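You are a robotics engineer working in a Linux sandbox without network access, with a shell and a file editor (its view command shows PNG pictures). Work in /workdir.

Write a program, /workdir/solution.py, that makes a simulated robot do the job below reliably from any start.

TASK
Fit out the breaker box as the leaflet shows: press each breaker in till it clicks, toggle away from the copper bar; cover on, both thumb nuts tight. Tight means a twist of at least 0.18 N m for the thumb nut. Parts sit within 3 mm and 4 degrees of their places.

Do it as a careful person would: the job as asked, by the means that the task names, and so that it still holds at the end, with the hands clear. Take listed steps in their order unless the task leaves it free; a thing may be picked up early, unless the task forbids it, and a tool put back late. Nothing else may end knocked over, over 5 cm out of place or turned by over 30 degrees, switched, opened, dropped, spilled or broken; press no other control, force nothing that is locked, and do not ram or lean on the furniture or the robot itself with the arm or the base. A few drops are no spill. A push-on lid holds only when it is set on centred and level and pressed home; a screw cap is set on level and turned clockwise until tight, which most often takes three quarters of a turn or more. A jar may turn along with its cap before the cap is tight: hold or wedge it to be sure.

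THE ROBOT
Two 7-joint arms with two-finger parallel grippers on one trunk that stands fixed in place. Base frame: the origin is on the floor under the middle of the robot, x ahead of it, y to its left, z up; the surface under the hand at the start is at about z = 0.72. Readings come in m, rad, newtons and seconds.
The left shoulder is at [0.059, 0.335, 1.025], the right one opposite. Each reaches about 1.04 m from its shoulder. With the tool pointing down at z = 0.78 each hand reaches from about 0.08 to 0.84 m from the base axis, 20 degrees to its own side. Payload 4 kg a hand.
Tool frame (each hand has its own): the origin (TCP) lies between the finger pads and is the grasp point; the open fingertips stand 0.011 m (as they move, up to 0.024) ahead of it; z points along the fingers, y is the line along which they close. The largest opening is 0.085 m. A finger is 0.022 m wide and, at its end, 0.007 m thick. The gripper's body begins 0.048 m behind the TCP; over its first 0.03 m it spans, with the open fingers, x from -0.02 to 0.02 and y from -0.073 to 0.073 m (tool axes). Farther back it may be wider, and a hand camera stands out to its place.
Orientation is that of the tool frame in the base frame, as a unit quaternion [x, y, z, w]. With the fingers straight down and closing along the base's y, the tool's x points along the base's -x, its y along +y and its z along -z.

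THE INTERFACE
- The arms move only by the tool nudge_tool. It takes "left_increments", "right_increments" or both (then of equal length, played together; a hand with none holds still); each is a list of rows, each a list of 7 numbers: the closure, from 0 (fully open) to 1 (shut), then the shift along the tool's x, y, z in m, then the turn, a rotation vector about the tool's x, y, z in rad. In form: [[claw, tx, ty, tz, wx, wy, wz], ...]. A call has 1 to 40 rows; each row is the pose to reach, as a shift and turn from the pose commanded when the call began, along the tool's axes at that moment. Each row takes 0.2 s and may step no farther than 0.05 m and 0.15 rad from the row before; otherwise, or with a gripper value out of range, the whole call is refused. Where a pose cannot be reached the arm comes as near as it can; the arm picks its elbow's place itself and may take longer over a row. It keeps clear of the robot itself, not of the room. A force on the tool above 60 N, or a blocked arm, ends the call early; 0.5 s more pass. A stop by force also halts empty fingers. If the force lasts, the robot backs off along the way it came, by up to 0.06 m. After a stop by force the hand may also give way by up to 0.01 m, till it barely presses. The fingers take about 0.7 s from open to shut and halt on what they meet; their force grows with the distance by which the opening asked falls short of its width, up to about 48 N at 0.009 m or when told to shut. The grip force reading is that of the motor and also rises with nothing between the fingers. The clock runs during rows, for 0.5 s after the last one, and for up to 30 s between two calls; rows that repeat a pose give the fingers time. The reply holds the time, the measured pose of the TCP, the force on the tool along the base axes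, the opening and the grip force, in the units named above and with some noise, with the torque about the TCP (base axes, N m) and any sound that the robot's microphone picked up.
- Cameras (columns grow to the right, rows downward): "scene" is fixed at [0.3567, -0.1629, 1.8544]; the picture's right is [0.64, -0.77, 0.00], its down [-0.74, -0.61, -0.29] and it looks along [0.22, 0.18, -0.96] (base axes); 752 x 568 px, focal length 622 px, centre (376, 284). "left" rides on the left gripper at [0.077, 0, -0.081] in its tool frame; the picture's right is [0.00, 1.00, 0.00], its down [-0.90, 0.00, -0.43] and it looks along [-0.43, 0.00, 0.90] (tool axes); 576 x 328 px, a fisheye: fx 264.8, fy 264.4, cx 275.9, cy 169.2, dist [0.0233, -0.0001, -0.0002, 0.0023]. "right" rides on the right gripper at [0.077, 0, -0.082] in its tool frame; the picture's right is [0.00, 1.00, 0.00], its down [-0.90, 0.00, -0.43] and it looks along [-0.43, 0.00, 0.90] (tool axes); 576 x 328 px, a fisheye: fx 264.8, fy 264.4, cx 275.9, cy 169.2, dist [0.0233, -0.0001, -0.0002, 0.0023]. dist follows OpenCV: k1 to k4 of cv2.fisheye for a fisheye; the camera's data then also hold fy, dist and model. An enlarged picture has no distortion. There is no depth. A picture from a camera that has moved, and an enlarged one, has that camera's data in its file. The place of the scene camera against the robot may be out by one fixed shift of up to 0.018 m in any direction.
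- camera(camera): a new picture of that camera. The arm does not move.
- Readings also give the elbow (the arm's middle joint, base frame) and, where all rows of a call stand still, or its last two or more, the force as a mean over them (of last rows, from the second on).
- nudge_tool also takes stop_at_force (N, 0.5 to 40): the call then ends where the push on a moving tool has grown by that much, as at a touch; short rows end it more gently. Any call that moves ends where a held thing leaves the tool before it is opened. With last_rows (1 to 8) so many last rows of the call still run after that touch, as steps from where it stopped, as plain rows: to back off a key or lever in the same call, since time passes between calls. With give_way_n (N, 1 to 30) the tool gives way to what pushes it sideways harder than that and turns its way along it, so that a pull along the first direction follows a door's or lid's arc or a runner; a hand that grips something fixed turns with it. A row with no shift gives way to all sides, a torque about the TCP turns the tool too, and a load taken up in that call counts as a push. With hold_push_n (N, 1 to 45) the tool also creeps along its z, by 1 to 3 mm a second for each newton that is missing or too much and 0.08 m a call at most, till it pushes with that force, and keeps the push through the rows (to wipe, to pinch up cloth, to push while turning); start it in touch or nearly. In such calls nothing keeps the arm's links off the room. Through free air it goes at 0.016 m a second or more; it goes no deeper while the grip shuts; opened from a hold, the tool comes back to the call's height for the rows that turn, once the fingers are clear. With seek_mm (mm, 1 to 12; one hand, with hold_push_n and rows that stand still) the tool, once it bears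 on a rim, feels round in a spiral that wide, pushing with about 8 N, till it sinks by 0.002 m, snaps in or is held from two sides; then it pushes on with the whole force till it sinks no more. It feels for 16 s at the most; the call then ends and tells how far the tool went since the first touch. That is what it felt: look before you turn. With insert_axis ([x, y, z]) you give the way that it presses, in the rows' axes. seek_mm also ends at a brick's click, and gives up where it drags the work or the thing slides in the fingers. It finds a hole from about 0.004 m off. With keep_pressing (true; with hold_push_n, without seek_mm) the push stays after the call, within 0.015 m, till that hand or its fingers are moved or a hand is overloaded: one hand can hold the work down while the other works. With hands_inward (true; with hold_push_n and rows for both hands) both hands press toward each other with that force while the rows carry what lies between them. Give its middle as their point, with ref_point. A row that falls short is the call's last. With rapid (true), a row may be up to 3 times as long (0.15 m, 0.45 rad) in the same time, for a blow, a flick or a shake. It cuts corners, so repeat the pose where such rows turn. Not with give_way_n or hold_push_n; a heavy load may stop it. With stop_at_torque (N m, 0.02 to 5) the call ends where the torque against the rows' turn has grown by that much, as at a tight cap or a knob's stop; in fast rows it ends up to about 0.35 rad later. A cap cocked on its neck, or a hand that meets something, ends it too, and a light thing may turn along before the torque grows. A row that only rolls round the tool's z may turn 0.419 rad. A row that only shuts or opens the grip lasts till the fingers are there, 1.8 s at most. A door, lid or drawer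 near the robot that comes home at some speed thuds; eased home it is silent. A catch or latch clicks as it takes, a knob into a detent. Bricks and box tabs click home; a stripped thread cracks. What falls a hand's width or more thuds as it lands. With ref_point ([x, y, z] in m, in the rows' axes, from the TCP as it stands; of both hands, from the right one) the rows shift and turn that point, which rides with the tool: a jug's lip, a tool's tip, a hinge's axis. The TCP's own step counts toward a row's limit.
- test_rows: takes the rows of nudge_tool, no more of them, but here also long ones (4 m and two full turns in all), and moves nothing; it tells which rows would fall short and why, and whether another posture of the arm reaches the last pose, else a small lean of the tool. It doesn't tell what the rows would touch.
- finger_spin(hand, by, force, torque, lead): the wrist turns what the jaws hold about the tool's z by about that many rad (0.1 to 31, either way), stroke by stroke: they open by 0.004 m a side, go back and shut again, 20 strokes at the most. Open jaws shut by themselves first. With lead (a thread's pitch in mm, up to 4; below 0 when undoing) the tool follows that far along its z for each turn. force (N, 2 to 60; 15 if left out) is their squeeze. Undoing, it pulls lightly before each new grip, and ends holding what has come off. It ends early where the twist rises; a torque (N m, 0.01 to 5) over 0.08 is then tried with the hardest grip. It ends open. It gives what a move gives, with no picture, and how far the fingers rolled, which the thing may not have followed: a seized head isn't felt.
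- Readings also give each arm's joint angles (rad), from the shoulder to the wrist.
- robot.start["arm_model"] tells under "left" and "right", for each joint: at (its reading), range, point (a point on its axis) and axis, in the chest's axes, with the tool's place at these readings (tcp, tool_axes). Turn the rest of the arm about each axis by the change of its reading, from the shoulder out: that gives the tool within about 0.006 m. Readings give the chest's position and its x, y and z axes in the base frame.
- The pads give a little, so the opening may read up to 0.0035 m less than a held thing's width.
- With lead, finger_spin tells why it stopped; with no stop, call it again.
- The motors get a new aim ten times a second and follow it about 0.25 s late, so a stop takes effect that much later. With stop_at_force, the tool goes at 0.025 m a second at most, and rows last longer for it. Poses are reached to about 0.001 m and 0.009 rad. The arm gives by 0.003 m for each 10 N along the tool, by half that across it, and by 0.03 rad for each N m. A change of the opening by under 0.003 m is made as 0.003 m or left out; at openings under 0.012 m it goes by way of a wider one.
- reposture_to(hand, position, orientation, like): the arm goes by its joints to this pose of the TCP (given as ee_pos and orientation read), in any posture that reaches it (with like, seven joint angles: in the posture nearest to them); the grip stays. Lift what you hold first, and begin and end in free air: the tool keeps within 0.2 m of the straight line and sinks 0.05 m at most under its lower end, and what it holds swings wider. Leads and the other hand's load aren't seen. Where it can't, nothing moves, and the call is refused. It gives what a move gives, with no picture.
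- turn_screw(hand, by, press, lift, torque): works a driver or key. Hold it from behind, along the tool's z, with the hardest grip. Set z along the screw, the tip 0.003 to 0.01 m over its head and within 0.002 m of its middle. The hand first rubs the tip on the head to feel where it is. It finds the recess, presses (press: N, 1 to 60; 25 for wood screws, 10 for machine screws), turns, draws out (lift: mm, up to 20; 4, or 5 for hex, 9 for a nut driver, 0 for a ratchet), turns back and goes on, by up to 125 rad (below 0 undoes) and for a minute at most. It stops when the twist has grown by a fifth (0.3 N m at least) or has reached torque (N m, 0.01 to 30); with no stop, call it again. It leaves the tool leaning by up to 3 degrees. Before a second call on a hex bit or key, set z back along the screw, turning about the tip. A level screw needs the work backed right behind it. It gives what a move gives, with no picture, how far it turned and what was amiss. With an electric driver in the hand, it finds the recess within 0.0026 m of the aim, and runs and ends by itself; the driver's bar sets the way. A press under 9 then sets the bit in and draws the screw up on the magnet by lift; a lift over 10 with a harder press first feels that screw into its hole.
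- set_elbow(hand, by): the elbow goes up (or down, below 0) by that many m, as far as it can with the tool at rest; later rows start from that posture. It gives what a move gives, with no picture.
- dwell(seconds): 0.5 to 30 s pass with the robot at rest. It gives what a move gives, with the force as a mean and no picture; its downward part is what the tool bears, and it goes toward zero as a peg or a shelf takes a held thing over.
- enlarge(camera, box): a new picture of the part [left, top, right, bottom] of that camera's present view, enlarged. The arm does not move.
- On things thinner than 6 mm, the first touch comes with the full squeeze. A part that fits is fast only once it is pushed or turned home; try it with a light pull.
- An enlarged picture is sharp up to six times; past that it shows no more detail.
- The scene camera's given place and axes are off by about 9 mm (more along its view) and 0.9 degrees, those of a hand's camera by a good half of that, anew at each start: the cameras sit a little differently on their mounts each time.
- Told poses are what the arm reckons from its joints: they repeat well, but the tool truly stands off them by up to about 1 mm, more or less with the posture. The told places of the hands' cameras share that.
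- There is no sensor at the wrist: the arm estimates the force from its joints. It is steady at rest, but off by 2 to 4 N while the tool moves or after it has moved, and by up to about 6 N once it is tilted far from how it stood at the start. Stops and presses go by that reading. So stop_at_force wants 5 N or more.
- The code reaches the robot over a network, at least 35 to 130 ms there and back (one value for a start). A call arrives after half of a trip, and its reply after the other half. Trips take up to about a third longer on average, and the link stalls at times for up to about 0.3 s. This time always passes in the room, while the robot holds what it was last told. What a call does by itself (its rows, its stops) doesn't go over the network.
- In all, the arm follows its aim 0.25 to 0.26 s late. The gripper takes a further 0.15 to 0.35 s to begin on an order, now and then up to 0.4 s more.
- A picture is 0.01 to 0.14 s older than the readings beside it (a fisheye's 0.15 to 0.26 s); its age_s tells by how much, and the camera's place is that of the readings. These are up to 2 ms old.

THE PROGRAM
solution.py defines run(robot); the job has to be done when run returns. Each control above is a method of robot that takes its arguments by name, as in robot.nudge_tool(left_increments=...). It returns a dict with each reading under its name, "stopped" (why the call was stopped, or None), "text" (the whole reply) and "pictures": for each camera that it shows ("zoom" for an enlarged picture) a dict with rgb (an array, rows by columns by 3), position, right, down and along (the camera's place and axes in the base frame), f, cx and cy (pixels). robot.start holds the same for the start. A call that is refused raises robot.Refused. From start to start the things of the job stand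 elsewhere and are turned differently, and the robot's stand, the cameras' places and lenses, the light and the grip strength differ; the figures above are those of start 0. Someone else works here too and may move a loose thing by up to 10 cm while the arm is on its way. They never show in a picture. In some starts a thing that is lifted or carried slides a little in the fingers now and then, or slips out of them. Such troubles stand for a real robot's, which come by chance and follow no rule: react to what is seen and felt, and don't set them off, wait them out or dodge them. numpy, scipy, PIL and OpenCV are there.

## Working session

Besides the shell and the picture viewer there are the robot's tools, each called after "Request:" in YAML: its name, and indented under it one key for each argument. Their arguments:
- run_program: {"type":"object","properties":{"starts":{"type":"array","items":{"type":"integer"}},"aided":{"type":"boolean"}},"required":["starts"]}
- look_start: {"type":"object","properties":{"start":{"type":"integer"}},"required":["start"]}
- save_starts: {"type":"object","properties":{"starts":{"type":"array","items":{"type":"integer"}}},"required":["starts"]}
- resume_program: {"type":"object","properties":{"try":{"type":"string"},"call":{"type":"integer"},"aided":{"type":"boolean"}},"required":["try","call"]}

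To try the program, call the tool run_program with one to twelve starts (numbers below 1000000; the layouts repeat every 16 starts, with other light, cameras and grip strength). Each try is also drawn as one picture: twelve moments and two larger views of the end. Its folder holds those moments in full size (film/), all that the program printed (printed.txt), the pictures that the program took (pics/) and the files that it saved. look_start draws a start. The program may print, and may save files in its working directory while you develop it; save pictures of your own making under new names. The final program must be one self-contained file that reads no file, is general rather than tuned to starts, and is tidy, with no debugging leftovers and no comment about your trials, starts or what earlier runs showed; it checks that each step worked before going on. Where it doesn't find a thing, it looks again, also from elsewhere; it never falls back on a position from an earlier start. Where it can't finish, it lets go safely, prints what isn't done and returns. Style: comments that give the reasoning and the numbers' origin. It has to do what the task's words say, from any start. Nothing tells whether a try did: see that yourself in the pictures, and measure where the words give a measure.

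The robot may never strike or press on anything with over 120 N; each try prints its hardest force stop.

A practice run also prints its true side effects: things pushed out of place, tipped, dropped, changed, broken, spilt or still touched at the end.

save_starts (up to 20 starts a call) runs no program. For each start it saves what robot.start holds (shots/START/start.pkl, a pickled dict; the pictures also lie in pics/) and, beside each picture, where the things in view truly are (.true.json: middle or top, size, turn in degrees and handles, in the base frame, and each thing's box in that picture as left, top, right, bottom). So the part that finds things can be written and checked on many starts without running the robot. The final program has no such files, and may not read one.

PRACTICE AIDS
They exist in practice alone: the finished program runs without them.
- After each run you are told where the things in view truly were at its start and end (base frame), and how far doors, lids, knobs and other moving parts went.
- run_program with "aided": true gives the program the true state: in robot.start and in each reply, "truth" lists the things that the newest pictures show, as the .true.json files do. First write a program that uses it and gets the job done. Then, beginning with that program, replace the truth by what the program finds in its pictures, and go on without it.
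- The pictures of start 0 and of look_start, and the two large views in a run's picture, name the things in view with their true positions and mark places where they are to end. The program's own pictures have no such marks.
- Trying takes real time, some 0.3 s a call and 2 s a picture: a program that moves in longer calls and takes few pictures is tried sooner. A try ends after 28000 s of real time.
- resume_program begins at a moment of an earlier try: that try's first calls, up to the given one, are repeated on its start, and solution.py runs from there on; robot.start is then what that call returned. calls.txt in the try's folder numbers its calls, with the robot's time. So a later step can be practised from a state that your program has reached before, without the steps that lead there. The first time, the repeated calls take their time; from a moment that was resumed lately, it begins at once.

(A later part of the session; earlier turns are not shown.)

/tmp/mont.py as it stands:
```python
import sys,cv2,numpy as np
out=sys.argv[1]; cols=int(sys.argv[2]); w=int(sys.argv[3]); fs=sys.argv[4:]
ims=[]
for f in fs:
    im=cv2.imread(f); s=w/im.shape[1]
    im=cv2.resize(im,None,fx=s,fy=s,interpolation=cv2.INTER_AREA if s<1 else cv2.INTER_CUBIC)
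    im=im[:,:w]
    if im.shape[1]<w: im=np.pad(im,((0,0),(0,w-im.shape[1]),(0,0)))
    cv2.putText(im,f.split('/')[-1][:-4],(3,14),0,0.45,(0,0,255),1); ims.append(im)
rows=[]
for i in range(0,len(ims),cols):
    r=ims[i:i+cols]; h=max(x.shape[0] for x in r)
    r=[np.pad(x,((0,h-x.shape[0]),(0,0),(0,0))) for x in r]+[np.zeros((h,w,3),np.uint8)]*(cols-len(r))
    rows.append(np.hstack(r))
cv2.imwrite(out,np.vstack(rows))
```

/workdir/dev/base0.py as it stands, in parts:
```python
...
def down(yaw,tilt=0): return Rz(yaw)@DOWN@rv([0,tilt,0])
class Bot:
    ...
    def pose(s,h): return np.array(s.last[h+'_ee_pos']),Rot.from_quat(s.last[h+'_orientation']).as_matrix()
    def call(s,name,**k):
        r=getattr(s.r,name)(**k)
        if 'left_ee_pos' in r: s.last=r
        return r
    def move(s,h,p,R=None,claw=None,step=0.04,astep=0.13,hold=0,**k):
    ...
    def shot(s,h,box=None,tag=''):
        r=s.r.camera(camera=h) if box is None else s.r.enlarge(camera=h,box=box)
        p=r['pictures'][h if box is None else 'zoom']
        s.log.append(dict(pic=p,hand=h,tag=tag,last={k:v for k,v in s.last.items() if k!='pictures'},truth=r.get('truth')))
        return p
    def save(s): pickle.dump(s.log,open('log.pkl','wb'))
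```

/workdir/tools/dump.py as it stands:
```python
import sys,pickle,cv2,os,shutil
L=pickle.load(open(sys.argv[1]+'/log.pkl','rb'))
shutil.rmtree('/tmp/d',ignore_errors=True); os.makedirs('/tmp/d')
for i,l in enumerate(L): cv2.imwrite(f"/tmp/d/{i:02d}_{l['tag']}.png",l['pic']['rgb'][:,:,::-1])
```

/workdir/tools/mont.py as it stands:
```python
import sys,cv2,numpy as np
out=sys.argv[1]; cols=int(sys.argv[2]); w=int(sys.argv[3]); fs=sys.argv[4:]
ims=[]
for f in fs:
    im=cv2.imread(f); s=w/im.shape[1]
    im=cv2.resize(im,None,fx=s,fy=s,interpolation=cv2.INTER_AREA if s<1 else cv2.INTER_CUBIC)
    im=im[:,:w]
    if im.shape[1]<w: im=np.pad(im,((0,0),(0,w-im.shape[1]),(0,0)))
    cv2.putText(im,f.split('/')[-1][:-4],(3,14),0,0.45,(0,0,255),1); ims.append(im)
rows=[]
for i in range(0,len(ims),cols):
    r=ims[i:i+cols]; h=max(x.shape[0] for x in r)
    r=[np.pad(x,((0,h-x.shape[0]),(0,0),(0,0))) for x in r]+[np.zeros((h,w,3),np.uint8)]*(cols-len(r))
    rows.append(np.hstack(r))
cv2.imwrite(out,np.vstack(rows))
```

```bash
cd /workdir && R=$(ls -d runs/*|tail -1); cat $R/printed.txt; cat > /tmp/g.py <<E
import pickle,numpy as np,cv2
from scipy.spatial.transform import Rotation as Rot
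L=pickle.load(open('$R/log.pkl','rb'))
ims=[]
for l in L:
    p=l['pic']; P=np.array(l['last']['left_ee_pos']); R=Rot.from_quat(l['last']['left_orientation']).as_matrix()
    ax=1 if abs(R[2,0])>0.7 else 0
    zz,aa=np.meshgrid(np.arange(-260,40,0.4),np.arange(-110,110,0.4))
    X=P+zz[...,None]*R[:,2]/1e3+aa[...,None]*R[:,ax]/1e3
    q=(X-p['position'])@np.array([p['right'],p['down'],p['along']]).T
    uv=(q[...,:2]/q[...,2:]*p['f']+[p['cx'],p['cy']]).astype('f')
    im=cv2.remap(p['rgb'][:,:,::-1].copy(),uv[...,0],uv[...,1],cv2.INTER_LINEAR)
    im=(255*(im/255.)**0.6).astype(np.uint8)
    for z in range(-260,40,20): cv2.line(im,(int((z+260)/.4),0),(int((z+260)/.4),550),(0,0,255) if z==0 else (255,120,0),1); cv2.putText(im,str(z),(int((z+260)/.4),12),0,.4,(0,0,255))
    for a in range(-100,110,20): cv2.line(im,(0,int((a+110)/.4)),(750,int((a+110)/.4)),(0,0,255) if a==0 else (255,120,0),1); cv2.putText(im,str(a),(0,int((a+110)/.4)),0,.4,(0,0,255))
    ims.append(im)
cv2.imwrite('/tmp/m.png',np.vstack([np.hstack(ims[:2]),np.hstack(ims[2:4])]))
E
python3 /tmp/g.py
```

```text
{'stopped': None, 'text': 'left hand would fall short: row 3 (row 3: joint 6 at its end (1 is at the shoulder); short by 0.338 m and 0.0 rad; no clear posture reaches the last pose from here)', 'left hand would fall short': 'row 3 (row 3: joint 6 at its end (1 is at the shoulder); short by 0.338 m and 0.0 rad; no clear posture reaches the last pose from here)', 'truth': [{'name': 'breaker cover', 'centre': [0.595, -0.41, 0.753], 'size': [0.306, 0.166, 0.027], 'yaw': -90.0, 'tilt': 0, 'foot_top_z': [0.74, 0.767]}, {'name': 'double breaker', 'centre': [0.709, 0.387, 0.753], 'size': [0.05, 0.074, 0.075], 'yaw': 90.0, 'tilt': 109, 'foot_top_z': [0.716, 0.789]}, {'name': 'ground-fault breaker', 'centre':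 [0.634, 0.158, 0.744], 'size': [0.025, 0.074, 0.075], 'yaw': 6.0, 'tilt': 90, 'foot_top_z': [0.732, 0.757]}, {'name': 'single breaker', 'centre': [0.787, 0.201, 0.744], 'size': [0.025, 0.074, 0.075], 'yaw': -11.0, 'tilt': 90, 'foot_top_z': [0.732, 0.757]}, {'name': 'single breaker', 'centre': [0.722, 0.292, 0.744], 'size': [0.025, 0.074, 0.075], 'yaw': -16.0, 'tilt': 90, 'foot_top_z': [0.732, 0.757]}, {'name': 'ground-fault breaker', 'centre': [0.737, -0.032, 0.744], 'size': [0.025, 0.074, 0.075], 'yaw': -97.0, 'tilt': 90, 'foot_top_z': [0.732, 0.757]}, {'name': 'single breaker', 'centre': [0.642, 0.27, 0.744], 'size': [0.025, 0.074, 0.075], 'yaw': -114.0, 'tilt': 90, 'foot_top_z': [0.732, 0.757]}, {'name': 'single breaker', 'centre': [0.713, 0.185, 0.744], 'size': [0.025, 0.074, 0.075], 'yaw': -96.0, 'tilt': 90, 'foot_top_z': [0.732, 0.757]}, {'name': 'thumb nut', 'centre': [0.743, -0.146, 0.74], 'size': [0.026, 0.026, 0.017], 'yaw': 172.0, 'tilt': 0, 'foot_top_z': [0.732, 0.749]}, {'name': 'thumb nut', 'centre': [0.762, -0.372, 0.74], 'size': [0.026, 0.026, 0.017], 'yaw': -133.0, 'tilt': 0, 'foot_top_z': [0.732, 0.749]}, {'name': 'breaker box', 'centre': [0.595, -0.07, 0.771], 'size': [0.3, 0.16, 0.078], 'yaw': -90.0, 'tilt': 0, 'foot_top_z': [0.732, 0.809]}]}
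1.0
time_s: 10.4
left_ee_pos: [0.4498, -0.1502, 1.0801]
left_orientation: [0.501, -0.499, 0.5, 0.5]
left_wrist_force: [-1.5, 4.0, -2.7]
left_torque: [-0.3, -0.18, -0.06]
left_grip_width: 0.0852
left_gripper_force: 0.1
left_joint angles: [0.133, 0.735, -0.408, 1.913, -1.845, 1.131, 2.73]
left_elbow: [0.3392, 0.299, 1.3391]
right_ee_pos: [0.4009, -0.449, 1.0995]
right_orientation: [-0.149, 0.989, 0.001, -0.001]
right_wrist_force: [-0.6, 0.4, 0.1]
right_torque: [-0.09, -0.11, -0.05]
right_grip_width: 0.0852
right_gripper_force: 0.1
right_joint angles: [-1.297, 0.639, -1.731, 1.534, 0.634, 1.696, 3.05
0 0.0852 0.0
0.4 0.0512 0.1
0.9 0.0096 0.0
1.0
time_s: 21.5
left_ee_pos: [0.45, -0.1501, 1.0796]
left_orientation: [0.707, 0.0, 0.001, 0.707]
left_wrist_force: [-1.3, 2.9, -3.7]
left_torque: [-0.52, -0.18, -0.07]
left_grip_width: 0.0096
left_gripper_force: 0.2
left_joint angles: [-0.145, 0.904, -0.878, 1.906, -1.751, 0.791, 1.264]
left_elbow: [0.383, 0.3849, 1.2891]
right_ee_pos: [0.401, -0.449, 1.0995]
right_orientation: [-0.149, 0.989, 0.001, -0.001]
right_wrist_force: [-0.7, 0.3, 0.0]
right_torque: [-0.06, -0.14, -0.04]
right_grip_width: 0.0852
right_gripper_force: 0.1
right_joint angles: [-1.297, 0.639, -1.731, 1.534, 0.634, 1.696, 3.0
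0.4 0.0516 0.0
```

View /tmp/m.png

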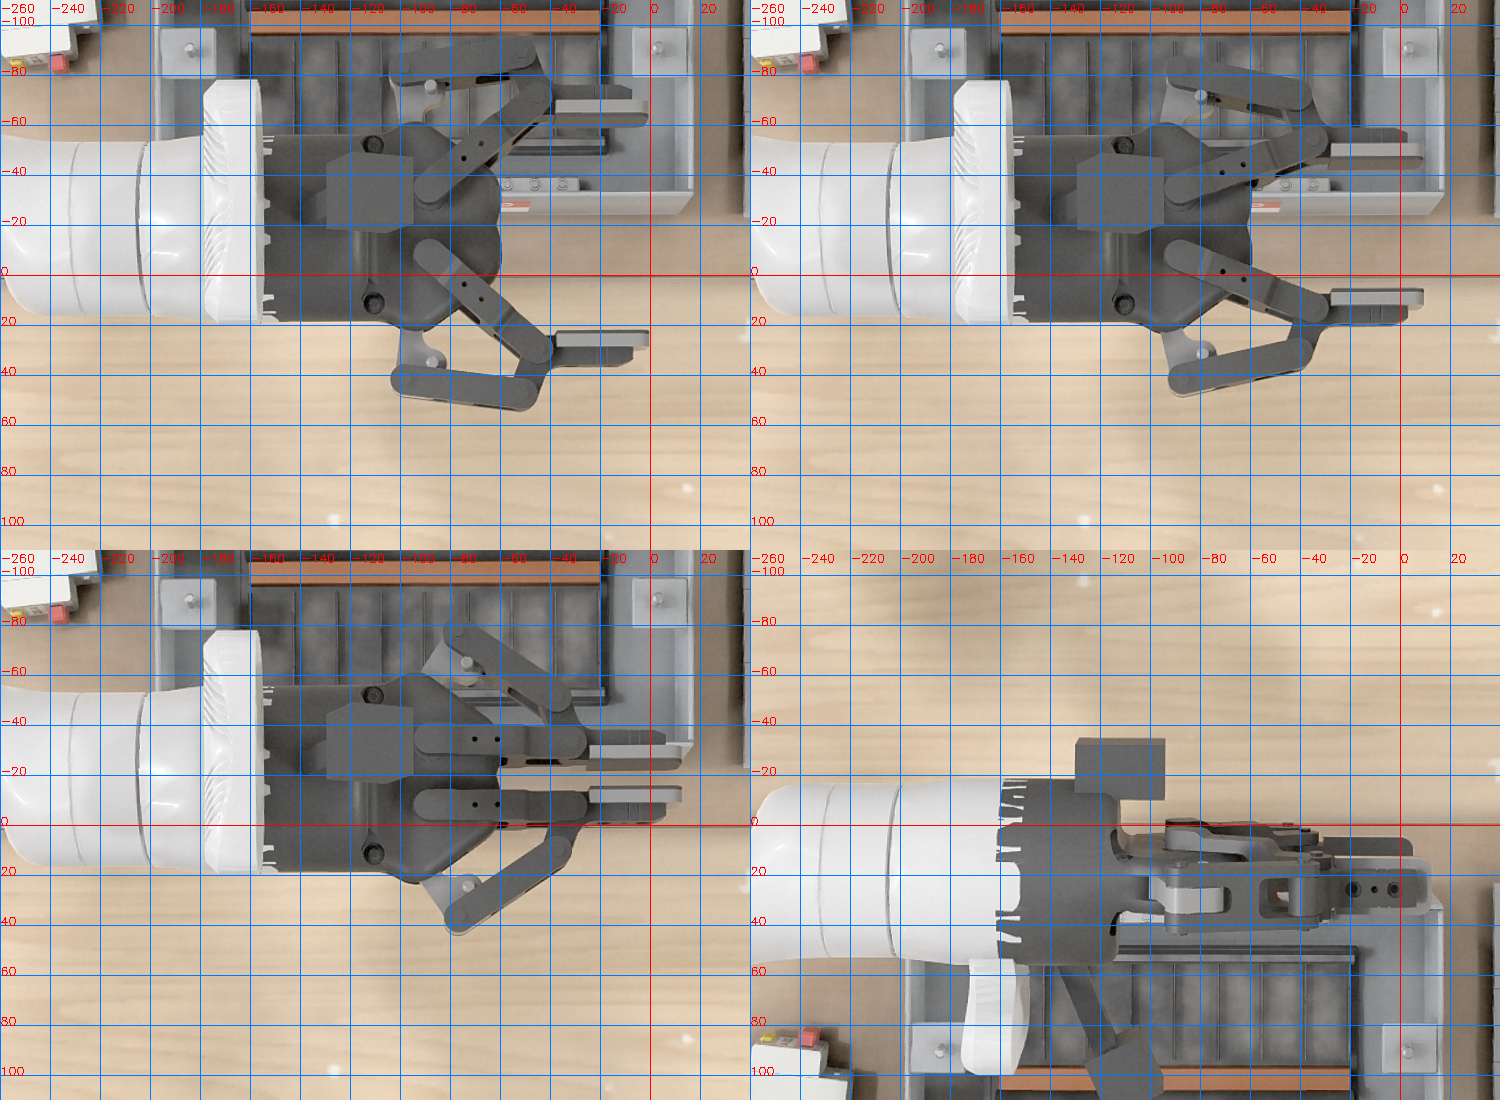

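```bash
cd /workdir && cat >> dev/base0.py <<'E'
def show(r,h,tag=''):
    ex={k:v for k,v in r.items() if not k.startswith(('left_','right_','chest','right j','left j')) and k not in('text','pictures','truth','time_s','stopped')}
    print(tag,r['time_s'],r['stopped'],r[h+'_ee_pos'],'F',r[h+'_wrist_force'],'T',r[h+'_torque'],'w',r[h+'_grip_width'],r[h+'_gripper_force'],ex)
def tr(b,name,near):
    t=b.r.camera(camera='scene')['truth']
    t=[x for x in t if name in x['name']]
    t.sort(key=lambda x:np.linalg.norm(np.array(x['centre'][:2])-near[:2]))
    if t: print('   truth',t[0]['name'],t[0]['centre'],t[0]['yaw'],t[0]['tilt'],t[0]['foot_top_z'])
E
cat dev/base0.py > solution.py; cat >> solution.py <<'E'
def run(robot):
    b=Bot(robot); h='left'
    b.move('right',[0.40,-0.45,1.1],down(0.3))
    R=down(np.radians(30))
    P=np.array([0.56,0.257,0.732+0.050+0.002+0.0229])
    b.move(h,P+[0,0,0.08],R,claw=0.35,hold=2)
    b.shot(h,[126,19,426,319],'pre')
    r=b.move(h,P,R,stop_at_force=8); show(r,h,'down')
    r=b.move(h,P,R,claw=1,hold=3); show(r,h,'grip')
    b.shot(h,[126,19,426,319],'grip')
    r=b.move(h,P+[0,0,0.12],R,hold=2); show(r,h,'lift')
    R=down(np.pi/2)
    S=np.array([0.595,-0.02+0.0127,P[2]+0.010])
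    r=b.move(h,S+[0,0,0.11],R,hold=2); show(r,h,'over')
    r=b.move(h,S+[0,0,0.03],R,hold=2); show(r,h,'hover')
    b.shot(h,[126,19,426,319],'hover')
    r=b.move(h,S+[0,0,-0.005],R,stop_at_force=6); show(r,h,'touch')
    b.shot(h,[126,19,426,319],'touch')
    for i in range(12):
        r=b.call('nudge_tool',left_increments=[[1,0,0,0.0015,0,0,0]]*3); show(r,h,'push')
        if i==0: print(r['text'])
        if 'click' in r['text'] or r[h+'_wrist_force'][2]>45: print(r['text']); break
    tr(b,'single',S)
    b.shot(h,[126,19,426,319],'pushed')
    p,_=b.pose(h)
    r=b.move(h,p+[0,0,0.002],R,hold=2); show(r,h,'pull')
    r=b.move(h,p+[0,0,0.001],R,claw=0.35,hold=3); show(r,h,'open')
    r=b.move(h,p+[0,0,0.1],R); b.shot(h,[126,19,426,319],'after')
    tr(b,'single',S)
    b.move(h,[0.45,0.35,1.0],down(0.3))
    # cover
    h='right'; R=down(-np.pi/2)
    C=np.array([0.595-0.052,-0.36,0.742+0.003+0.024])
    b.move(h,C+[0,0,0.15],R,claw=0.6,hold=1)
    r=b.move(h,C,R,stop_at_force=8); show(r,h,'down')
    r=b.move(h,C,R,claw=1,hold=3); show(r,h,'grip')
    b.shot(h,[106,0,446,328],'cgrip')
    r=b.move(h,C+[0,0,0.13],R,hold=3,step=0.02); show(r,h,'lift')
    tr(b,'cover',C)
    b.shot(h,[106,0,446,328],'clift')
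    C2=C+[0,0.34,0.0645-0.008]
    r=b.move(h,C2+[0,0,0.07],R,hold=3,step=0.02); show(r,h,'over')
    r=b.move(h,C2+[0,0,0.025],R,hold=3,step=0.02); show(r,h,'over')
    tr(b,'cover',C)
    b.shot(h,[106,0,446,328],'chover')
    r=b.move(h,C2+[0,0,-0.006],R,stop_at_force=8); show(r,h,'down')
    tr(b,'cover',C)
    r=b.move(h,b.pose(h)[0],R,claw=0.6,hold=3); show(r,h,'open')
    r=b.move(h,C2+[0,0,0.1],R); b.shot(h,[106,0,446,328],'con')
    tr(b,'cover',C)
    # nut
    N=np.array([0.739,-0.153,0.732+0.006+0.0242]); R=down(0)
    b.move(h,N+[0,0,0.17],R,claw=0.5)
    r=b.move(h,N+[0,0,0.03],R,hold=1)
    r=b.move(h,N,R,stop_at_force=8); show(r,h,'down')
    r=b.move(h,N,R,claw=1,hold=3); show(r,h,'grip')
    r=b.move(h,N+[0,0,0.13],R); show(r,h,'lift')
    b.shot(h,[176,110,376,310],'nut')
    N2=np.array([0.595,-0.15,N[2]+0.077])
    r=b.move(h,N2+[0,0,0.05],R)
    r=b.move(h,N2+[0,0,0.008],R,hold=2); show(r,h,'hover')
    b.shot(h,[176,110,376,310],'nuthover')
    r=b.move(h,N2+[0,0,-0.012],R,stop_at_force=6); show(r,h,'touch')
    tr(b,'nut',N2)
    for i in range(3):
        r=b.call('finger_spin',hand=h,by=25,lead=1.0,torque=0.3); show(r,h,'spin'); print(r['text'].split('chest axes')[-1], r['text'][:300])
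        tr(b,'nut',N2)
    b.shot(h,[176,110,376,310],'nutdone')
    b.move(h,N2+[0,0,0.1],None)
    b.save()
E
```

```text
(no output)
```

Request:
run_program:
  starts: [14]
  aided: true

```text
start 14: the program ran to its end; ended at 227 s after 68 calls; force stops 0; side effects: none; picture: runs/006_start14/film.png
truly, at the start (base frame, m): breaker cover middle [0.595, -0.36, 0.753], turned -90.0 degrees; double breaker middle [0.821, 0.27, 0.753], turned 0.0 degrees; ground-fault breaker middle [0.489, 0.263, 0.744], turned 47.0 degrees; single breaker middle [0.675, 0.283, 0.744], turned 130.0 degrees; single breaker middle [0.581, 0.45, 0.739], turned 90.0 degrees; ground-fault breaker middle [0.722, -0.036, 0.744], turned -167.0 degrees; single breaker middle [0.56, 0.257, 0.769], turned 30.0 degrees; single breaker middle [0.706, 0.395, 0.744], turned 144.0 degrees; thumb nut middle [0.833, -0.363, 0.728], turned -21.0 degrees; thumb nut middle [0.739, -0.153, 0.74], turned -122.0 degrees; breaker box middle [0.595, -0.02, 0.771], turned -90.0 degrees; breaker box kit board middle [0.64, -0.06, 0.73], turned -90.0 degrees
truly, at the end (base frame, m): breaker cover middle [0.59, -0.021, 0.818], turned -87.0 degrees; double breaker middle [0.822, 0.27, 0.753], turned 0.0 degrees; ground-fault breaker middle [0.489, 0.263, 0.744], turned 49.0 degrees; single breaker middle [0.675, 0.283, 0.744], turned 130.0 degrees; single breaker middle [0.581, 0.451, 0.739], turned 90.0 degrees; ground-fault breaker middle [0.722, -0.036, 0.744], turned -168.0 degrees; single breaker middle [0.592, -0.008, 0.787], turned 92.0 degrees; single breaker middle [0.706, 0.395, 0.744], turned 144.0 degrees; thumb nut middle [0.833, -0.363, 0.728], turned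 -21.0 degrees; thumb nut middle [0.595, -0.149, 0.811], turned -70.0 degrees; breaker box middle [0.595, -0.02, 0.771], turned -90.0 degrees; breaker box kit board middle [0.64, -0.06, 0.73], turned -90.0 degrees; breaker box leaflet middle [0.903, -0.06, 0.853], turned -90.0 degrees
, 0.17, 0.04] w 0.0264 39.7 {}
touch 78.7 stopped in row 1 (right hand): the force on the tool changed by as much as was asked; the commanded pose now lies on the row's line, as far along as the tool got [0.595, -0.1492, 0.8377] F [0.5, 1.2, 2.0] T [-0.26, 0.24, -0.08] w 0.0264 39.7 {'stopped in row 1 (right hand)': "the force on the tool changed by as much as was asked; the commanded pose now lies on the row's line, as far along as the tool got"}
   truth thumb nut [0.595, -0.149, 0.815] -122.0 0 [0.807, 0.824]
spin 144.2 None [0.595, -0.1496, 0.8349] F [1.8, 1.2, 0.1] T [-0.07, 0.2, -0.12] w 0.0393 0.0 {'fingers rolled': 17.977, 'strokes': 6}
: [[1.0, 0.0, 0.0], [0.0, 1.0, 0.0], [0.0, 0.0, 1.0]]
fingers rolled: 17.977
strokes: 6 time_s: 144.2
left_ee_pos: [0.4498, 0.3501, 0.9991]
left_orientation: [-0.148, 0.989, -0.003, 0.001]
left_wrist_force: [0.9, -0.3, 0.0]
left_mean force: [0.88, -0.27, 0.04]
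left_torque: [0.09, 0.13, -0.17]
left_grip_width: 0.0555
left_gripper_force: 0.1
left_joint angles: [-0.826, 0.443, -1.096, 1.7
   truth thumb nut [0.595, -0.149, 0.813] -71.0 0 [0.804, 0.821]
spin 197.0 the twist at the wrist rose to the torque asked for [0.5952, -0.1492, 0.8339] F [0.7, 0.1, 0.3] T [-0.12, 0.31, -0.06] w 0.0393 0.0 {'fingers rolled': 7.854, 'strokes': 5}
: [[1.0, 0.0, 0.0], [0.0, 1.0, 0.0], [0.0, 0.0, 1.0]]
fingers rolled: 7.854
strokes: 5
stopped: the twist at the wrist rose to the torque asked for time_s: 197.0
left_ee_pos: [0.4498, 0.3501, 0.9991]
left_orientation: [-0.148, 0.989, -0.003, 0.001]
left_wrist_force: [0.6, -0.4, -0.4]
left_mean force: [0.58, -0.39, -0.41]
left_torque: [-0.01, -0.01, -0.09]
left_grip_width: 0.0555
left_gripper_force: 0.2
left_joint angles: [-0.826, 0.443, -1.094,
   truth thumb nut [0.595, -0.149, 0.811] -176.0 0 [0.803, 0.82]
spin 225.8 the twist at the wrist rose to the torque asked for [0.5947, -0.1494, 0.8331] F [2.1, 1.3, 0.3] T [-0.1, 0.37, -0.09] w 0.0393 0.1 {'fingers rolled': 4.259, 'strokes': 4}
: [[1.0, 0.0, 0.0], [0.0, 1.0, 0.0], [0.0, 0.0, 1.0]]
fingers rolled: 4.259
strokes: 4
stopped: the twist at the wrist rose to the torque asked for time_s: 225.8
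left_ee_pos: [0.4498, 0.3501, 0.9991]
left_orientation: [-0.148, 0.989, -0.003, 0.001]
left_wrist_force: [1.1, -0.7, -0.5]
left_mean force: [1.11, -0.68, -0.52]
left_torque: [-0.01, 0.01, -0.03]
left_grip_width: 0.0555
left_gripper_force: 0.1
left_joint angles: [-0.826, 0.443, -1.094, 
   truth thumb nut [0.595, -0.149, 0.811] -70.0 0 [0.802, 0.819]
```

```bash
cd /workdir && R=$(ls -d runs/*|tail -1); grep -v -E '^(left_|right_|chest|time_s|right j)' $R/printed.txt | cut -c1-420; python3 tools/dump.py $R; python3 tools/mont.py /tmp/m.png 4 430 /tmp/d/*.png
```

```text
down 7.9 None [0.5599, 0.2571, 0.8068] F [0.7, 1.2, -0.4] T [-0.07, -0.01, -0.01] w 0.0552 0.0 {}
grip 9.8 None [0.5603, 0.257, 0.8077] F [0.3, 0.7, 2.3] T [0.03, -0.08, -0.11] w 0.0399 38.8 {}
lift 11.4 None [0.56, 0.2576, 0.9268] F [1.2, 1.6, -3.0] T [-0.12, 0.15, -0.14] w 0.0399 38.7 {}
over 14.2 None [0.594, -0.0077, 0.9256] F [-0.5, 0.0, -1.8] T [0.03, -0.18, -0.17] w 0.0399 38.9 {}
hover 15.5 None [0.595, -0.007, 0.8471] F [2.9, -0.9, 0.0] T [0.09, 0.2, -0.11] w 0.0399 39.4 {}
touch 17.4 stopped in row 1 (left hand): the force on the tool changed by as much as was asked; the commanded pose now lies on the row's line, as far along as the tool got [0.5956, -0.0076, 0.8279] F [0.6, -0.7, 0.3] T [0.05, -0.14, -0.08] w 0.0399 39.3 {'stopped in row 1 (left hand)': "the force on the tool changed by as much as was asked; the commanded pose now lies on the row's line, as far along as the tool got"}
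push 18.6 None [0.5956, -0.0077, 0.8279] F [0.0, -0.6, 2.6] T [0.09, -0.16, -0.07] w 0.0399 39.6 {}
left joints allow a turn about the tool's z of: [2.443, -4.538]
push 19.7 None [0.5955, -0.0078, 0.8278] F [-1.0, -0.1, 5.4] T [0.15, -0.14, -0.05] w 0.0399 39.4 {}
push 21.0 None [0.5955, -0.0079, 0.8278] F [-1.5, 0.1, 6.7] T [0.18, -0.14, -0.04] w 0.0399 39.2 {}
push 22.1 None [0.5955, -0.008, 0.8278] F [-2.5, 0.6, 9.6] T [0.25, -0.13, -0.02] w 0.0399 39.6 {}
push 23.3 None [0.5955, -0.0081, 0.8278] F [-2.9, 0.9, 10.9] T [0.28, -0.11, -0.01] w 0.0399 39.4 {}
push 24.5 None [0.5955, -0.0081, 0.8277] F [-4.0, 1.3, 13.4] T [0.35, -0.18, -0.02] w 0.0399 39.1 {}
push 25.6 None [0.5957, -0.0081, 0.8277] F [-4.8, 1.6, 15.4] T [0.43, -0.15, -0.01] w 0.0399 39.2 {}
push 26.8 None [0.5955, -0.0081, 0.8276] F [-4.5, 1.3, 17.2] T [0.46, -0.23, -0.06] w 0.0399 39.1 {}
push 27.9 None [0.5957, -0.0081, 0.8276] F [-6.0, 4.7, 20.5] T [0.15, -0.07, -0.11] w 0.0399 39.3 {}
push 29.1 None [0.5955, -0.0081, 0.8275] F [-5.2, 2.8, 19.5] T [0.36, -0.02, -0.14] w 0.0399 39.6 {}
push 30.2 None [0.5954, -0.0081, 0.8274] F [-7.1, 4.8, 23.2] T [0.18, -0.05, -0.13] w 0.0399 39.2 {}
push 31.4 None [0.5955, -0.0081, 0.8274] F [-7.3, 3.6, 23.0] T [0.2, -0.05, -0.21] w 0.0399 39.4 {}
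   truth single breaker [0.596, -0.008, 0.789] 90.0 1 [0.751, 0.827]
pull 32.7 None [0.5964, -0.0083, 0.8278] F [-6.0, 4.1, 22.5] T [0.15, -0.23, -0.15] w 0.0399 39.4 {}
open 34.5 None [0.5963, -0.0084, 0.8185] F [0.2, 0.4, 8.6] T [0.05, -0.14, -0.06] w 0.0555 5.9 {}
   truth single breaker [0.59, -0.008, 0.785] 90.0 11 [0.741, 0.829]
down 49.5 None [0.5433, -0.3593, 0.7692] F [1.0, 1.4, 2.5] T [-0.15, 0.07, 0.01] w 0.0339 0.1 {}
grip 50.8 None [0.5428, -0.36, 0.7688] F [1.0, 1.4, 1.6] T [-0.19, 0.15, -0.01] w 0.012 40.0 {}
lift 53.5 None [0.5429, -0.3602, 0.8987] F [-0.1, 2.0, -3.8] T [-0.08, 0.09, -0.06] w 0.012 39.8 {}
   truth breaker cover [0.595, -0.36, 0.883] -90.0 0 [0.869, 0.898]
over 58.3 None [0.5429, -0.02, 0.8953] F [0.8, 1.0, -3.5] T [0.05, 0.27, 0.11] w 0.012 39.8 {}
over 60.1 None [0.5434, -0.0203, 0.8503] F [1.4, 2.4, -2.4] T [-0.36, 0.45, -0.17] w 0.012 39.2 {}
   truth breaker cover [0.595, -0.02, 0.835] -90.0 0 [0.821, 0.849]
down 61.7 stopped in row 1 (right hand): the force on the tool changed by as much as was asked; the commanded pose now lies on the row's line, as far along as the tool got [0.5417, -0.0195, 0.839] F [-0.3, 1.1, 0.2] T [-0.34, 0.32, 0.05] w 0.012 39.6 {'stopped in row 1 (right hand)': "the force on the tool changed by as much as was asked; the commanded pose now lies on the row's line, as far along as the tool got"}
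   truth breaker cover [0.594, -0.019, 0.824] -90.0 0 [0.81, 0.838]
open 63.1 None [0.5428, -0.0204, 0.8396] F [2.0, 0.1, 2.1] T [-0.16, 0.35, -0.04] w 0.0345 0.1 {}
   truth breaker cover [0.596, -0.019, 0.821] -90.0 6 [0.798, 0.845]
down 71.2 None [0.7394, -0.1529, 0.7618] F [1.6, 1.2, 2.2] T [-0.31, 0.32, 0.08] w 0.0423 0.0 {}
grip 72.6 None [0.7391, -0.1535, 0.7626] F [0.9, 1.0, 1.6] T [-0.45, 0.14, 0.08] w 0.0264 39.7 {}
lift 74.1 None [0.7382, -0.1523, 0.8929] F [0.8, 0.9, -1.0] T [-0.21, 0.17, 0.06] w 0.0264 40.1 {}
hover 77.3 None [0.5946, -0.1496, 0.8469] F [1.2, 2.9, 0.8] T [-0.38, 0.17, 0.04] w 0.0264 39.7 {}
touch 78.7 stopped in row 1 (right hand): the force on the tool changed by as much as was asked; the commanded pose now lies on the row's line, as far along as the tool got [0.595, -0.1492, 0.8377] F [0.5, 1.2, 2.0] T [-0.26, 0.24, -0.08] w 0.0264 39.7 {'stopped in row 1 (right hand)': "the force on the tool changed by as much as was asked; the commanded pose now lies on the row's line, as far along as the tool got"}
   truth thumb nut [0.595, -0.149, 0.815] -122.0 0 [0.807, 0.824]
spin 144.2 None [0.595, -0.1496, 0.8349] F [1.8, 1.2, 0.1] T [-0.07, 0.2, -0.12] w 0.0393 0.0 {'fingers rolled': 17.977, 'strokes': 6}
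: [[1.0, 0.0, 0.0], [0.0, 1.0, 0.0], [0.0, 0.0, 1.0]]
fingers rolled: 17.977
strokes: 6 time_s: 144.2
   truth thumb nut [0.595, -0.149, 0.813] -71.0 0 [0.804, 0.821]
spin 197.0 the twist at the wrist rose to the torque asked for [0.5952, -0.1492, 0.8339] F [0.7, 0.1, 0.3] T [-0.12, 0.31, -0.06] w 0.0393 0.0 {'fingers rolled': 7.854, 'strokes': 5}
: [[1.0, 0.0, 0.0], [0.0, 1.0, 0.0], [0.0, 0.0, 1.0]]
fingers rolled: 7.854
strokes: 5
stopped: the twist at the wrist rose to the torque asked for time_s: 197.0
   truth thumb nut [0.595, -0.149, 0.811] -176.0 0 [0.803, 0.82]
spin 225.8 the twist at the wrist rose to the torque asked for [0.5947, -0.1494, 0.8331] F [2.1, 1.3, 0.3] T [-0.1, 0.37, -0.09] w 0.0393 0.1 {'fingers rolled': 4.259, 'strokes': 4}
: [[1.0, 0.0, 0.0], [0.0, 1.0, 0.0], [0.0, 0.0, 1.0]]
fingers rolled: 4.259
strokes: 4
stopped: the twist at the wrist rose to the torque asked for time_s: 225.8
   truth thumb nut [0.595, -0.149, 0.811] -70.0 0 [0.802, 0.819]
```

View /tmp/m.png

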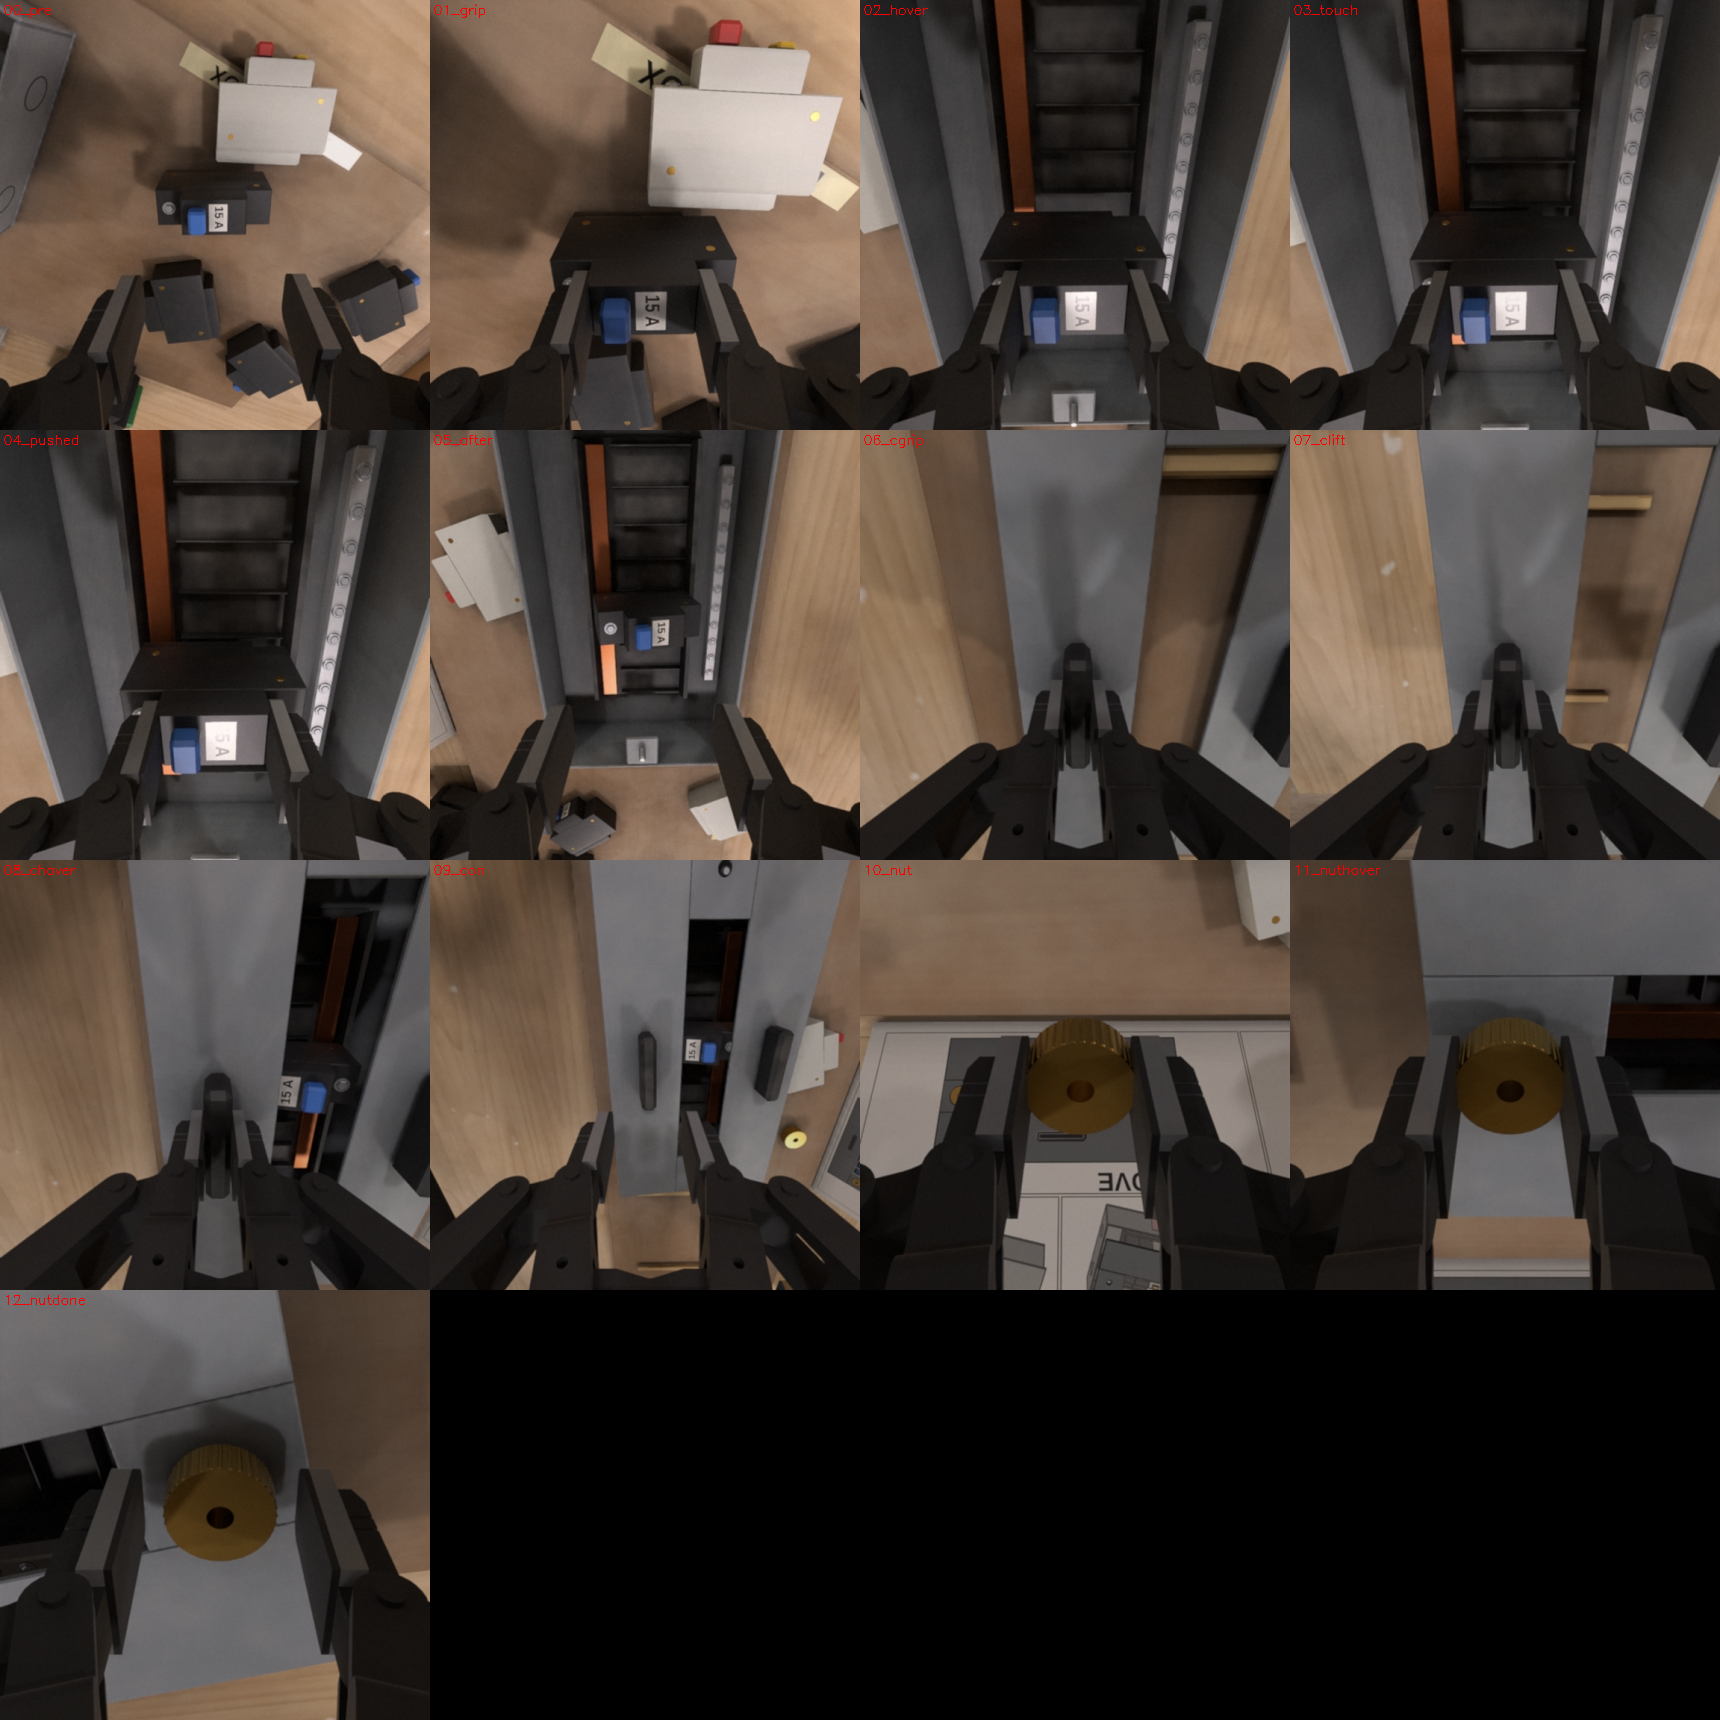

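```bash
cd /workdir && sed -i "s/print(tag,r\['time_s'\],r\['stopped'\]/print(tag,r['time_s'],str(r['stopped'])[:70]/; s/not k.startswith(('left_','right_','chest','right j','left j'))/not k.startswith(('left_','right_','chest','right j','left j','stopped'))/" dev/base0.py; cat dev/base0.py > solution.py; cat >> solution.py <<'E'
def run(robot):
    b=Bot(robot); h='left'
    b.move('right',[0.40,-0.45,1.1],down(0.3))
    R=down(np.radians(210))
    b.move(h,[0.5,0.257,0.95],down(1.8),claw=0.35,hold=2)
    P=np.array([0.56,0.257,0.732+0.050+0.002+0.0229])
    b.move(h,P+[0,0,0.08],R,claw=0.35,hold=2)
    r=b.move(h,P,R,stop_at_force=8); show(r,h,'down')
    r=b.move(h,P,R,claw=1,hold=3); show(r,h,'grip')
    r=b.move(h,P+[0,0,0.12],R,hold=2); show(r,h,'lift')
    R=down(np.pi/2)
    S=np.array([0.595,-0.02+0.0127,P[2]+0.010])
    r=b.move(h,S+[0,0,0.11],R,hold=2); show(r,h,'over')
    r=b.move(h,S+[0,0,0.03],R,hold=2); show(r,h,'hover')
    b.shot(h,[126,19,426,319],'hover')
    r=b.move(h,S+[0,0,-0.005],R,stop_at_force=6); show(r,h,'touch')
    tr(b,'single',S)
    for f in (5,10,15,20,25,30,35,40,45):
        r=b.call('nudge_tool',left_increments=[[1,0,0,0.0,0,0,0]]*8,hold_push_n=f); show(r,h,'push%d'%f)
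        if 'click' in r['text']: print([l for l in r['text'].split('\n') if 'click' in l]); break
    tr(b,'single',S)
    b.shot(h,[126,19,426,319],'pushed')
    r=b.call('dwell',seconds=0.6); show(r,h,'dwell')
    for i in range(3):
        r=b.call('nudge_tool',left_increments=[[1,0,0,-0.002,0,0,0]]*3); show(r,h,'pull')
    r=b.call('nudge_tool',left_increments=[[0.35,0,0,0,0,0,0]]*3); show(r,h,'open')
    p,_=b.pose(h)
    r=b.move(h,p+[0,0,0.1],R,claw=0.35); b.shot(h,[126,19,426,319],'after')
    tr(b,'single',S)
    b.move(h,[0.45,0.35,1.0],down(0.3))
    h='right'; R=down(-np.pi/2)
    C=np.array([0.595-0.052,-0.36,0.742+0.003+0.024])
    b.move(h,C+[0,0,0.15],R,claw=0.6,hold=1)
    r=b.move(h,C,R,stop_at_force=8); show(r,h,'down')
    r=b.move(h,C,R,claw=1,hold=3); show(r,h,'grip')
    r=b.move(h,C+[0,0,0.13],R,hold=3,step=0.02); show(r,h,'lift')
    C2=C+[0,0.34,0.0645-0.008]
    r=b.move(h,C2+[0,0,0.07],R,hold=3,step=0.02); show(r,h,'over')
    r=b.move(h,C2+[0,0,0.025],R,hold=3,step=0.02); show(r,h,'over')
    r=b.move(h,C2+[0,0,-0.006],R,stop_at_force=8); show(r,h,'down')
    tr(b,'cover',C)
    r=b.call('nudge_tool',right_increments=[[1,0,0,0.0,0,0,0]]*8,hold_push_n=10); show(r,h,'push')
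    r=b.move(h,b.pose(h)[0],R,claw=0.6,hold=3); show(r,h,'open')
    r=b.move(h,C2+[0,0,0.1],R); b.shot(h,[106,0,446,328],'con')
    tr(b,'cover',C)
    N=np.array([0.739,-0.153,0.732+0.006+0.0242]); R=down(0)
    b.move(h,N+[0,0,0.17],R,claw=0.5)
    r=b.move(h,N+[0,0,0.03],R,hold=1)
    r=b.move(h,N,R,stop_at_force=8); show(r,h,'down')
    r=b.move(h,N,R,claw=1,hold=3); show(r,h,'grip')
    r=b.move(h,N+[0,0,0.13],R); show(r,h,'lift')
    N2=np.array([0.595,-0.15,N[2]+0.077])
    r=b.move(h,N2+[0,0,0.05],R)
    r=b.move(h,N2+[0,0,0.008],R,hold=2); show(r,h,'hover')
    r=b.move(h,N2+[0,0,-0.012],R,stop_at_force=6); show(r,h,'touch')
    tr(b,'nut',N2)
    for i in range(4):
        r=b.call('finger_spin',hand=h,by=31,lead=1.0,torque=0.35); show(r,h,'spin')
        tr(b,'nut',N2)
    b.shot(h,[176,110,376,310],'nutdone')
    r=b.call('nudge_tool',right_increments=[[1,0,0,0.0,0,0,0]]*5); show(r,h,'grip')
    for i in range(6):
        r=b.call('nudge_tool',right_increments=[[1,0,0,0.0,0,0,0.02]]*3); show(r,h,'twist')
    tr(b,'nut',N2)
    r=b.call('nudge_tool',right_increments=[[0.5,0,0,0.0,0,0,0]]*5); show(r,h,'open')
    b.move(h,N2+[0,0,0.1],None,claw=0.5)
    b.save()
E
```

```text
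(no output)
```

Request:
run_program:
  starts: [14]
  aided: true

```text
start 14: the program ran to its end; ended at 301 s after 72 calls; force stops 0; side effects: none; picture: runs/007_start14/film.png
truly, at the start (base frame, m): breaker cover middle [0.595, -0.36, 0.753], turned -90.0 degrees; double breaker middle [0.821, 0.27, 0.753], turned 0.0 degrees; ground-fault breaker middle [0.489, 0.263, 0.744], turned 47.0 degrees; single breaker middle [0.675, 0.283, 0.744], turned 130.0 degrees; single breaker middle [0.581, 0.45, 0.739], turned 90.0 degrees; ground-fault breaker middle [0.722, -0.036, 0.744], turned -167.0 degrees; single breaker middle [0.56, 0.257, 0.769], turned 30.0 degrees; single breaker middle [0.706, 0.395, 0.744], turned 144.0 degrees; thumb nut middle [0.833, -0.363, 0.728], turned -21.0 degrees; thumb nut middle [0.739, -0.153, 0.74], turned -122.0 degrees; breaker box middle [0.595, -0.02, 0.771], turned -90.0 degrees; breaker box kit board middle [0.64, -0.06, 0.73], turned -90.0 degrees
truly, at the end (base frame, m): breaker cover middle [0.595, -0.019, 0.811], turned -90.0 degrees; double breaker middle [0.822, 0.27, 0.753], turned 0.0 degrees; ground-fault breaker middle [0.489, 0.263, 0.744], turned 49.0 degrees; single breaker middle [0.675, 0.283, 0.744], turned 129.0 degrees; single breaker middle [0.582, 0.451, 0.739], turned 90.0 degrees; ground-fault breaker middle [0.722, -0.036, 0.744], turned -168.0 degrees; single breaker middle [0.596, -0.008, 0.782], turned -90.0 degrees; single breaker middle [0.706, 0.395, 0.744], turned 144.0 degrees; thumb nut middle [0.833, -0.363, 0.728], turned -21.0 degrees; thumb nut middle [0.596, -0.149, 0.809], turned -146.0 degrees; breaker box middle [0.596, -0.02, 0.771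], turned -90.0 degrees; breaker box kit board middle [0.64, -0.06, 0.73], turned -90.0 degrees; breaker box leaflet middle [0.903, -0.06, 0.853], turned -90.0 degrees
 3.2] T [-0.3, -0.04, -0.07] w 0.0345 0.0 {}
   truth breaker cover [0.595, -0.019, 0.811] -90.0 0 [0.798, 0.825]
down 90.8 None [0.7389, -0.1526, 0.7626] F [1.1, 0.6, 1.1] T [-0.23, 0.32, 0.02] w 0.0423 0.0 {}
grip 92.6 None [0.7393, -0.1533, 0.7617] F [-0.2, 1.0, 1.9] T [-0.19, 0.02, 0.08] w 0.0264 39.3 {}
lift 94.0 None [0.7381, -0.1524, 0.8918] F [0.9, 1.8, -0.2] T [-0.43, 0.23, 0.13] w 0.0264 40.4 {}
hover 97.0 None [0.5958, -0.1494, 0.8476] F [0.1, 1.3, 1.5] T [-0.17, 0.17, -0.23] w 0.0264 39.5 {}
touch 98.4 stopped in row 1 (right hand): the force on the tool changed by as muc [0.5945, -0.1497, 0.8357] F [0.5, 1.3, 1.6] T [-0.29, 0.18, -0.25] w 0.0264 40.1 {}
   truth thumb nut [0.596, -0.149, 0.815] -122.0 0 [0.807, 0.824]
spin 163.9 None [0.5956, -0.1497, 0.8321] F [1.6, 1.0, 0.9] T [-0.14, 0.32, -0.09] w 0.0393 0.2 {'fingers rolled': 17.977, 'strokes': 6}
   truth thumb nut [0.596, -0.149, 0.813] -71.0 0 [0.804, 0.821]
spin 223.6 None [0.5952, -0.1495, 0.8304] F [0.7, 1.3, 1.1] T [-0.2, 0.13, -0.05] w 0.0393 0.1 {'fingers rolled': 13.265, 'strokes': 5}
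   truth thumb nut [0.596, -0.149, 0.811] -111.0 0 [0.802, 0.819]
spin 272.6 the twist at the wrist rose to the torque asked for [0.5952, -0.1495, 0.8301] F [0.7, 0.8, 0.7] T [0.0, 0.21, -0.05] w 0.0393 0.1 {'fingers rolled': 6.51, 'strokes': 5}
   truth thumb nut [0.596, -0.149, 0.809] -140.0 0 [0.801, 0.818]
spin 288.0 the twist at the wrist rose to the torque asked for [0.5954, -0.15, 0.8299] F [1.0, 0.9, 0.0] T [-0.09, 0.3, -0.17] w 0.0393 0.0 {'fingers rolled': 1.047, 'strokes': 3}
   truth thumb nut [0.596, -0.149, 0.809] -144.0 0 [0.801, 0.818]
grip 290.1 None [0.5955, -0.1499, 0.8299] F [0.9, 0.9, 0.1] T [-0.09, 0.05, -0.12] w 0.0264 39.6 {}
twist 291.2 None [0.5955, -0.1498, 0.8299] F [0.6, 0.2, 0.6] T [-0.03, 0.09, 0.24] w 0.0264 40.2 {}
twist 292.4 None [0.5955, -0.1498, 0.8299] F [0.9, 0.6, 1.8] T [-0.03, 0.45, 0.27] w 0.0264 39.0 {}
twist 293.5 None [0.5957, -0.1495, 0.8299] F [2.2, -0.1, 0.6] T [0.08, 0.51, 0.29] w 0.0264 40.1 {}
twist 294.7 None [0.5957, -0.1494, 0.8299] F [1.5, -0.3, 0.6] T [0.05, 0.05, 0.13] w 0.0264 40.1 {}
twist 295.8 None [0.5956, -0.1494, 0.8299] F [1.7, 0.6, 0.6] T [-0.01, 0.4, 0.17] w 0.0267 40.1 {}
twist 297.0 None [0.5956, -0.1494, 0.8299] F [0.2, 0.0, 0.8] T [-0.01, 0.06, 0.13] w 0.0267 39.6 {}
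   truth thumb nut [0.596, -0.149, 0.809] -146.0 0 [0.801, 0.818]
open 299.0 None [0.5956, -0.1494, 0.8299] F [0.6, 0.2, 0.4] T [0.01, 0.23, -0.23] w 0.0429 0.2 {}
```

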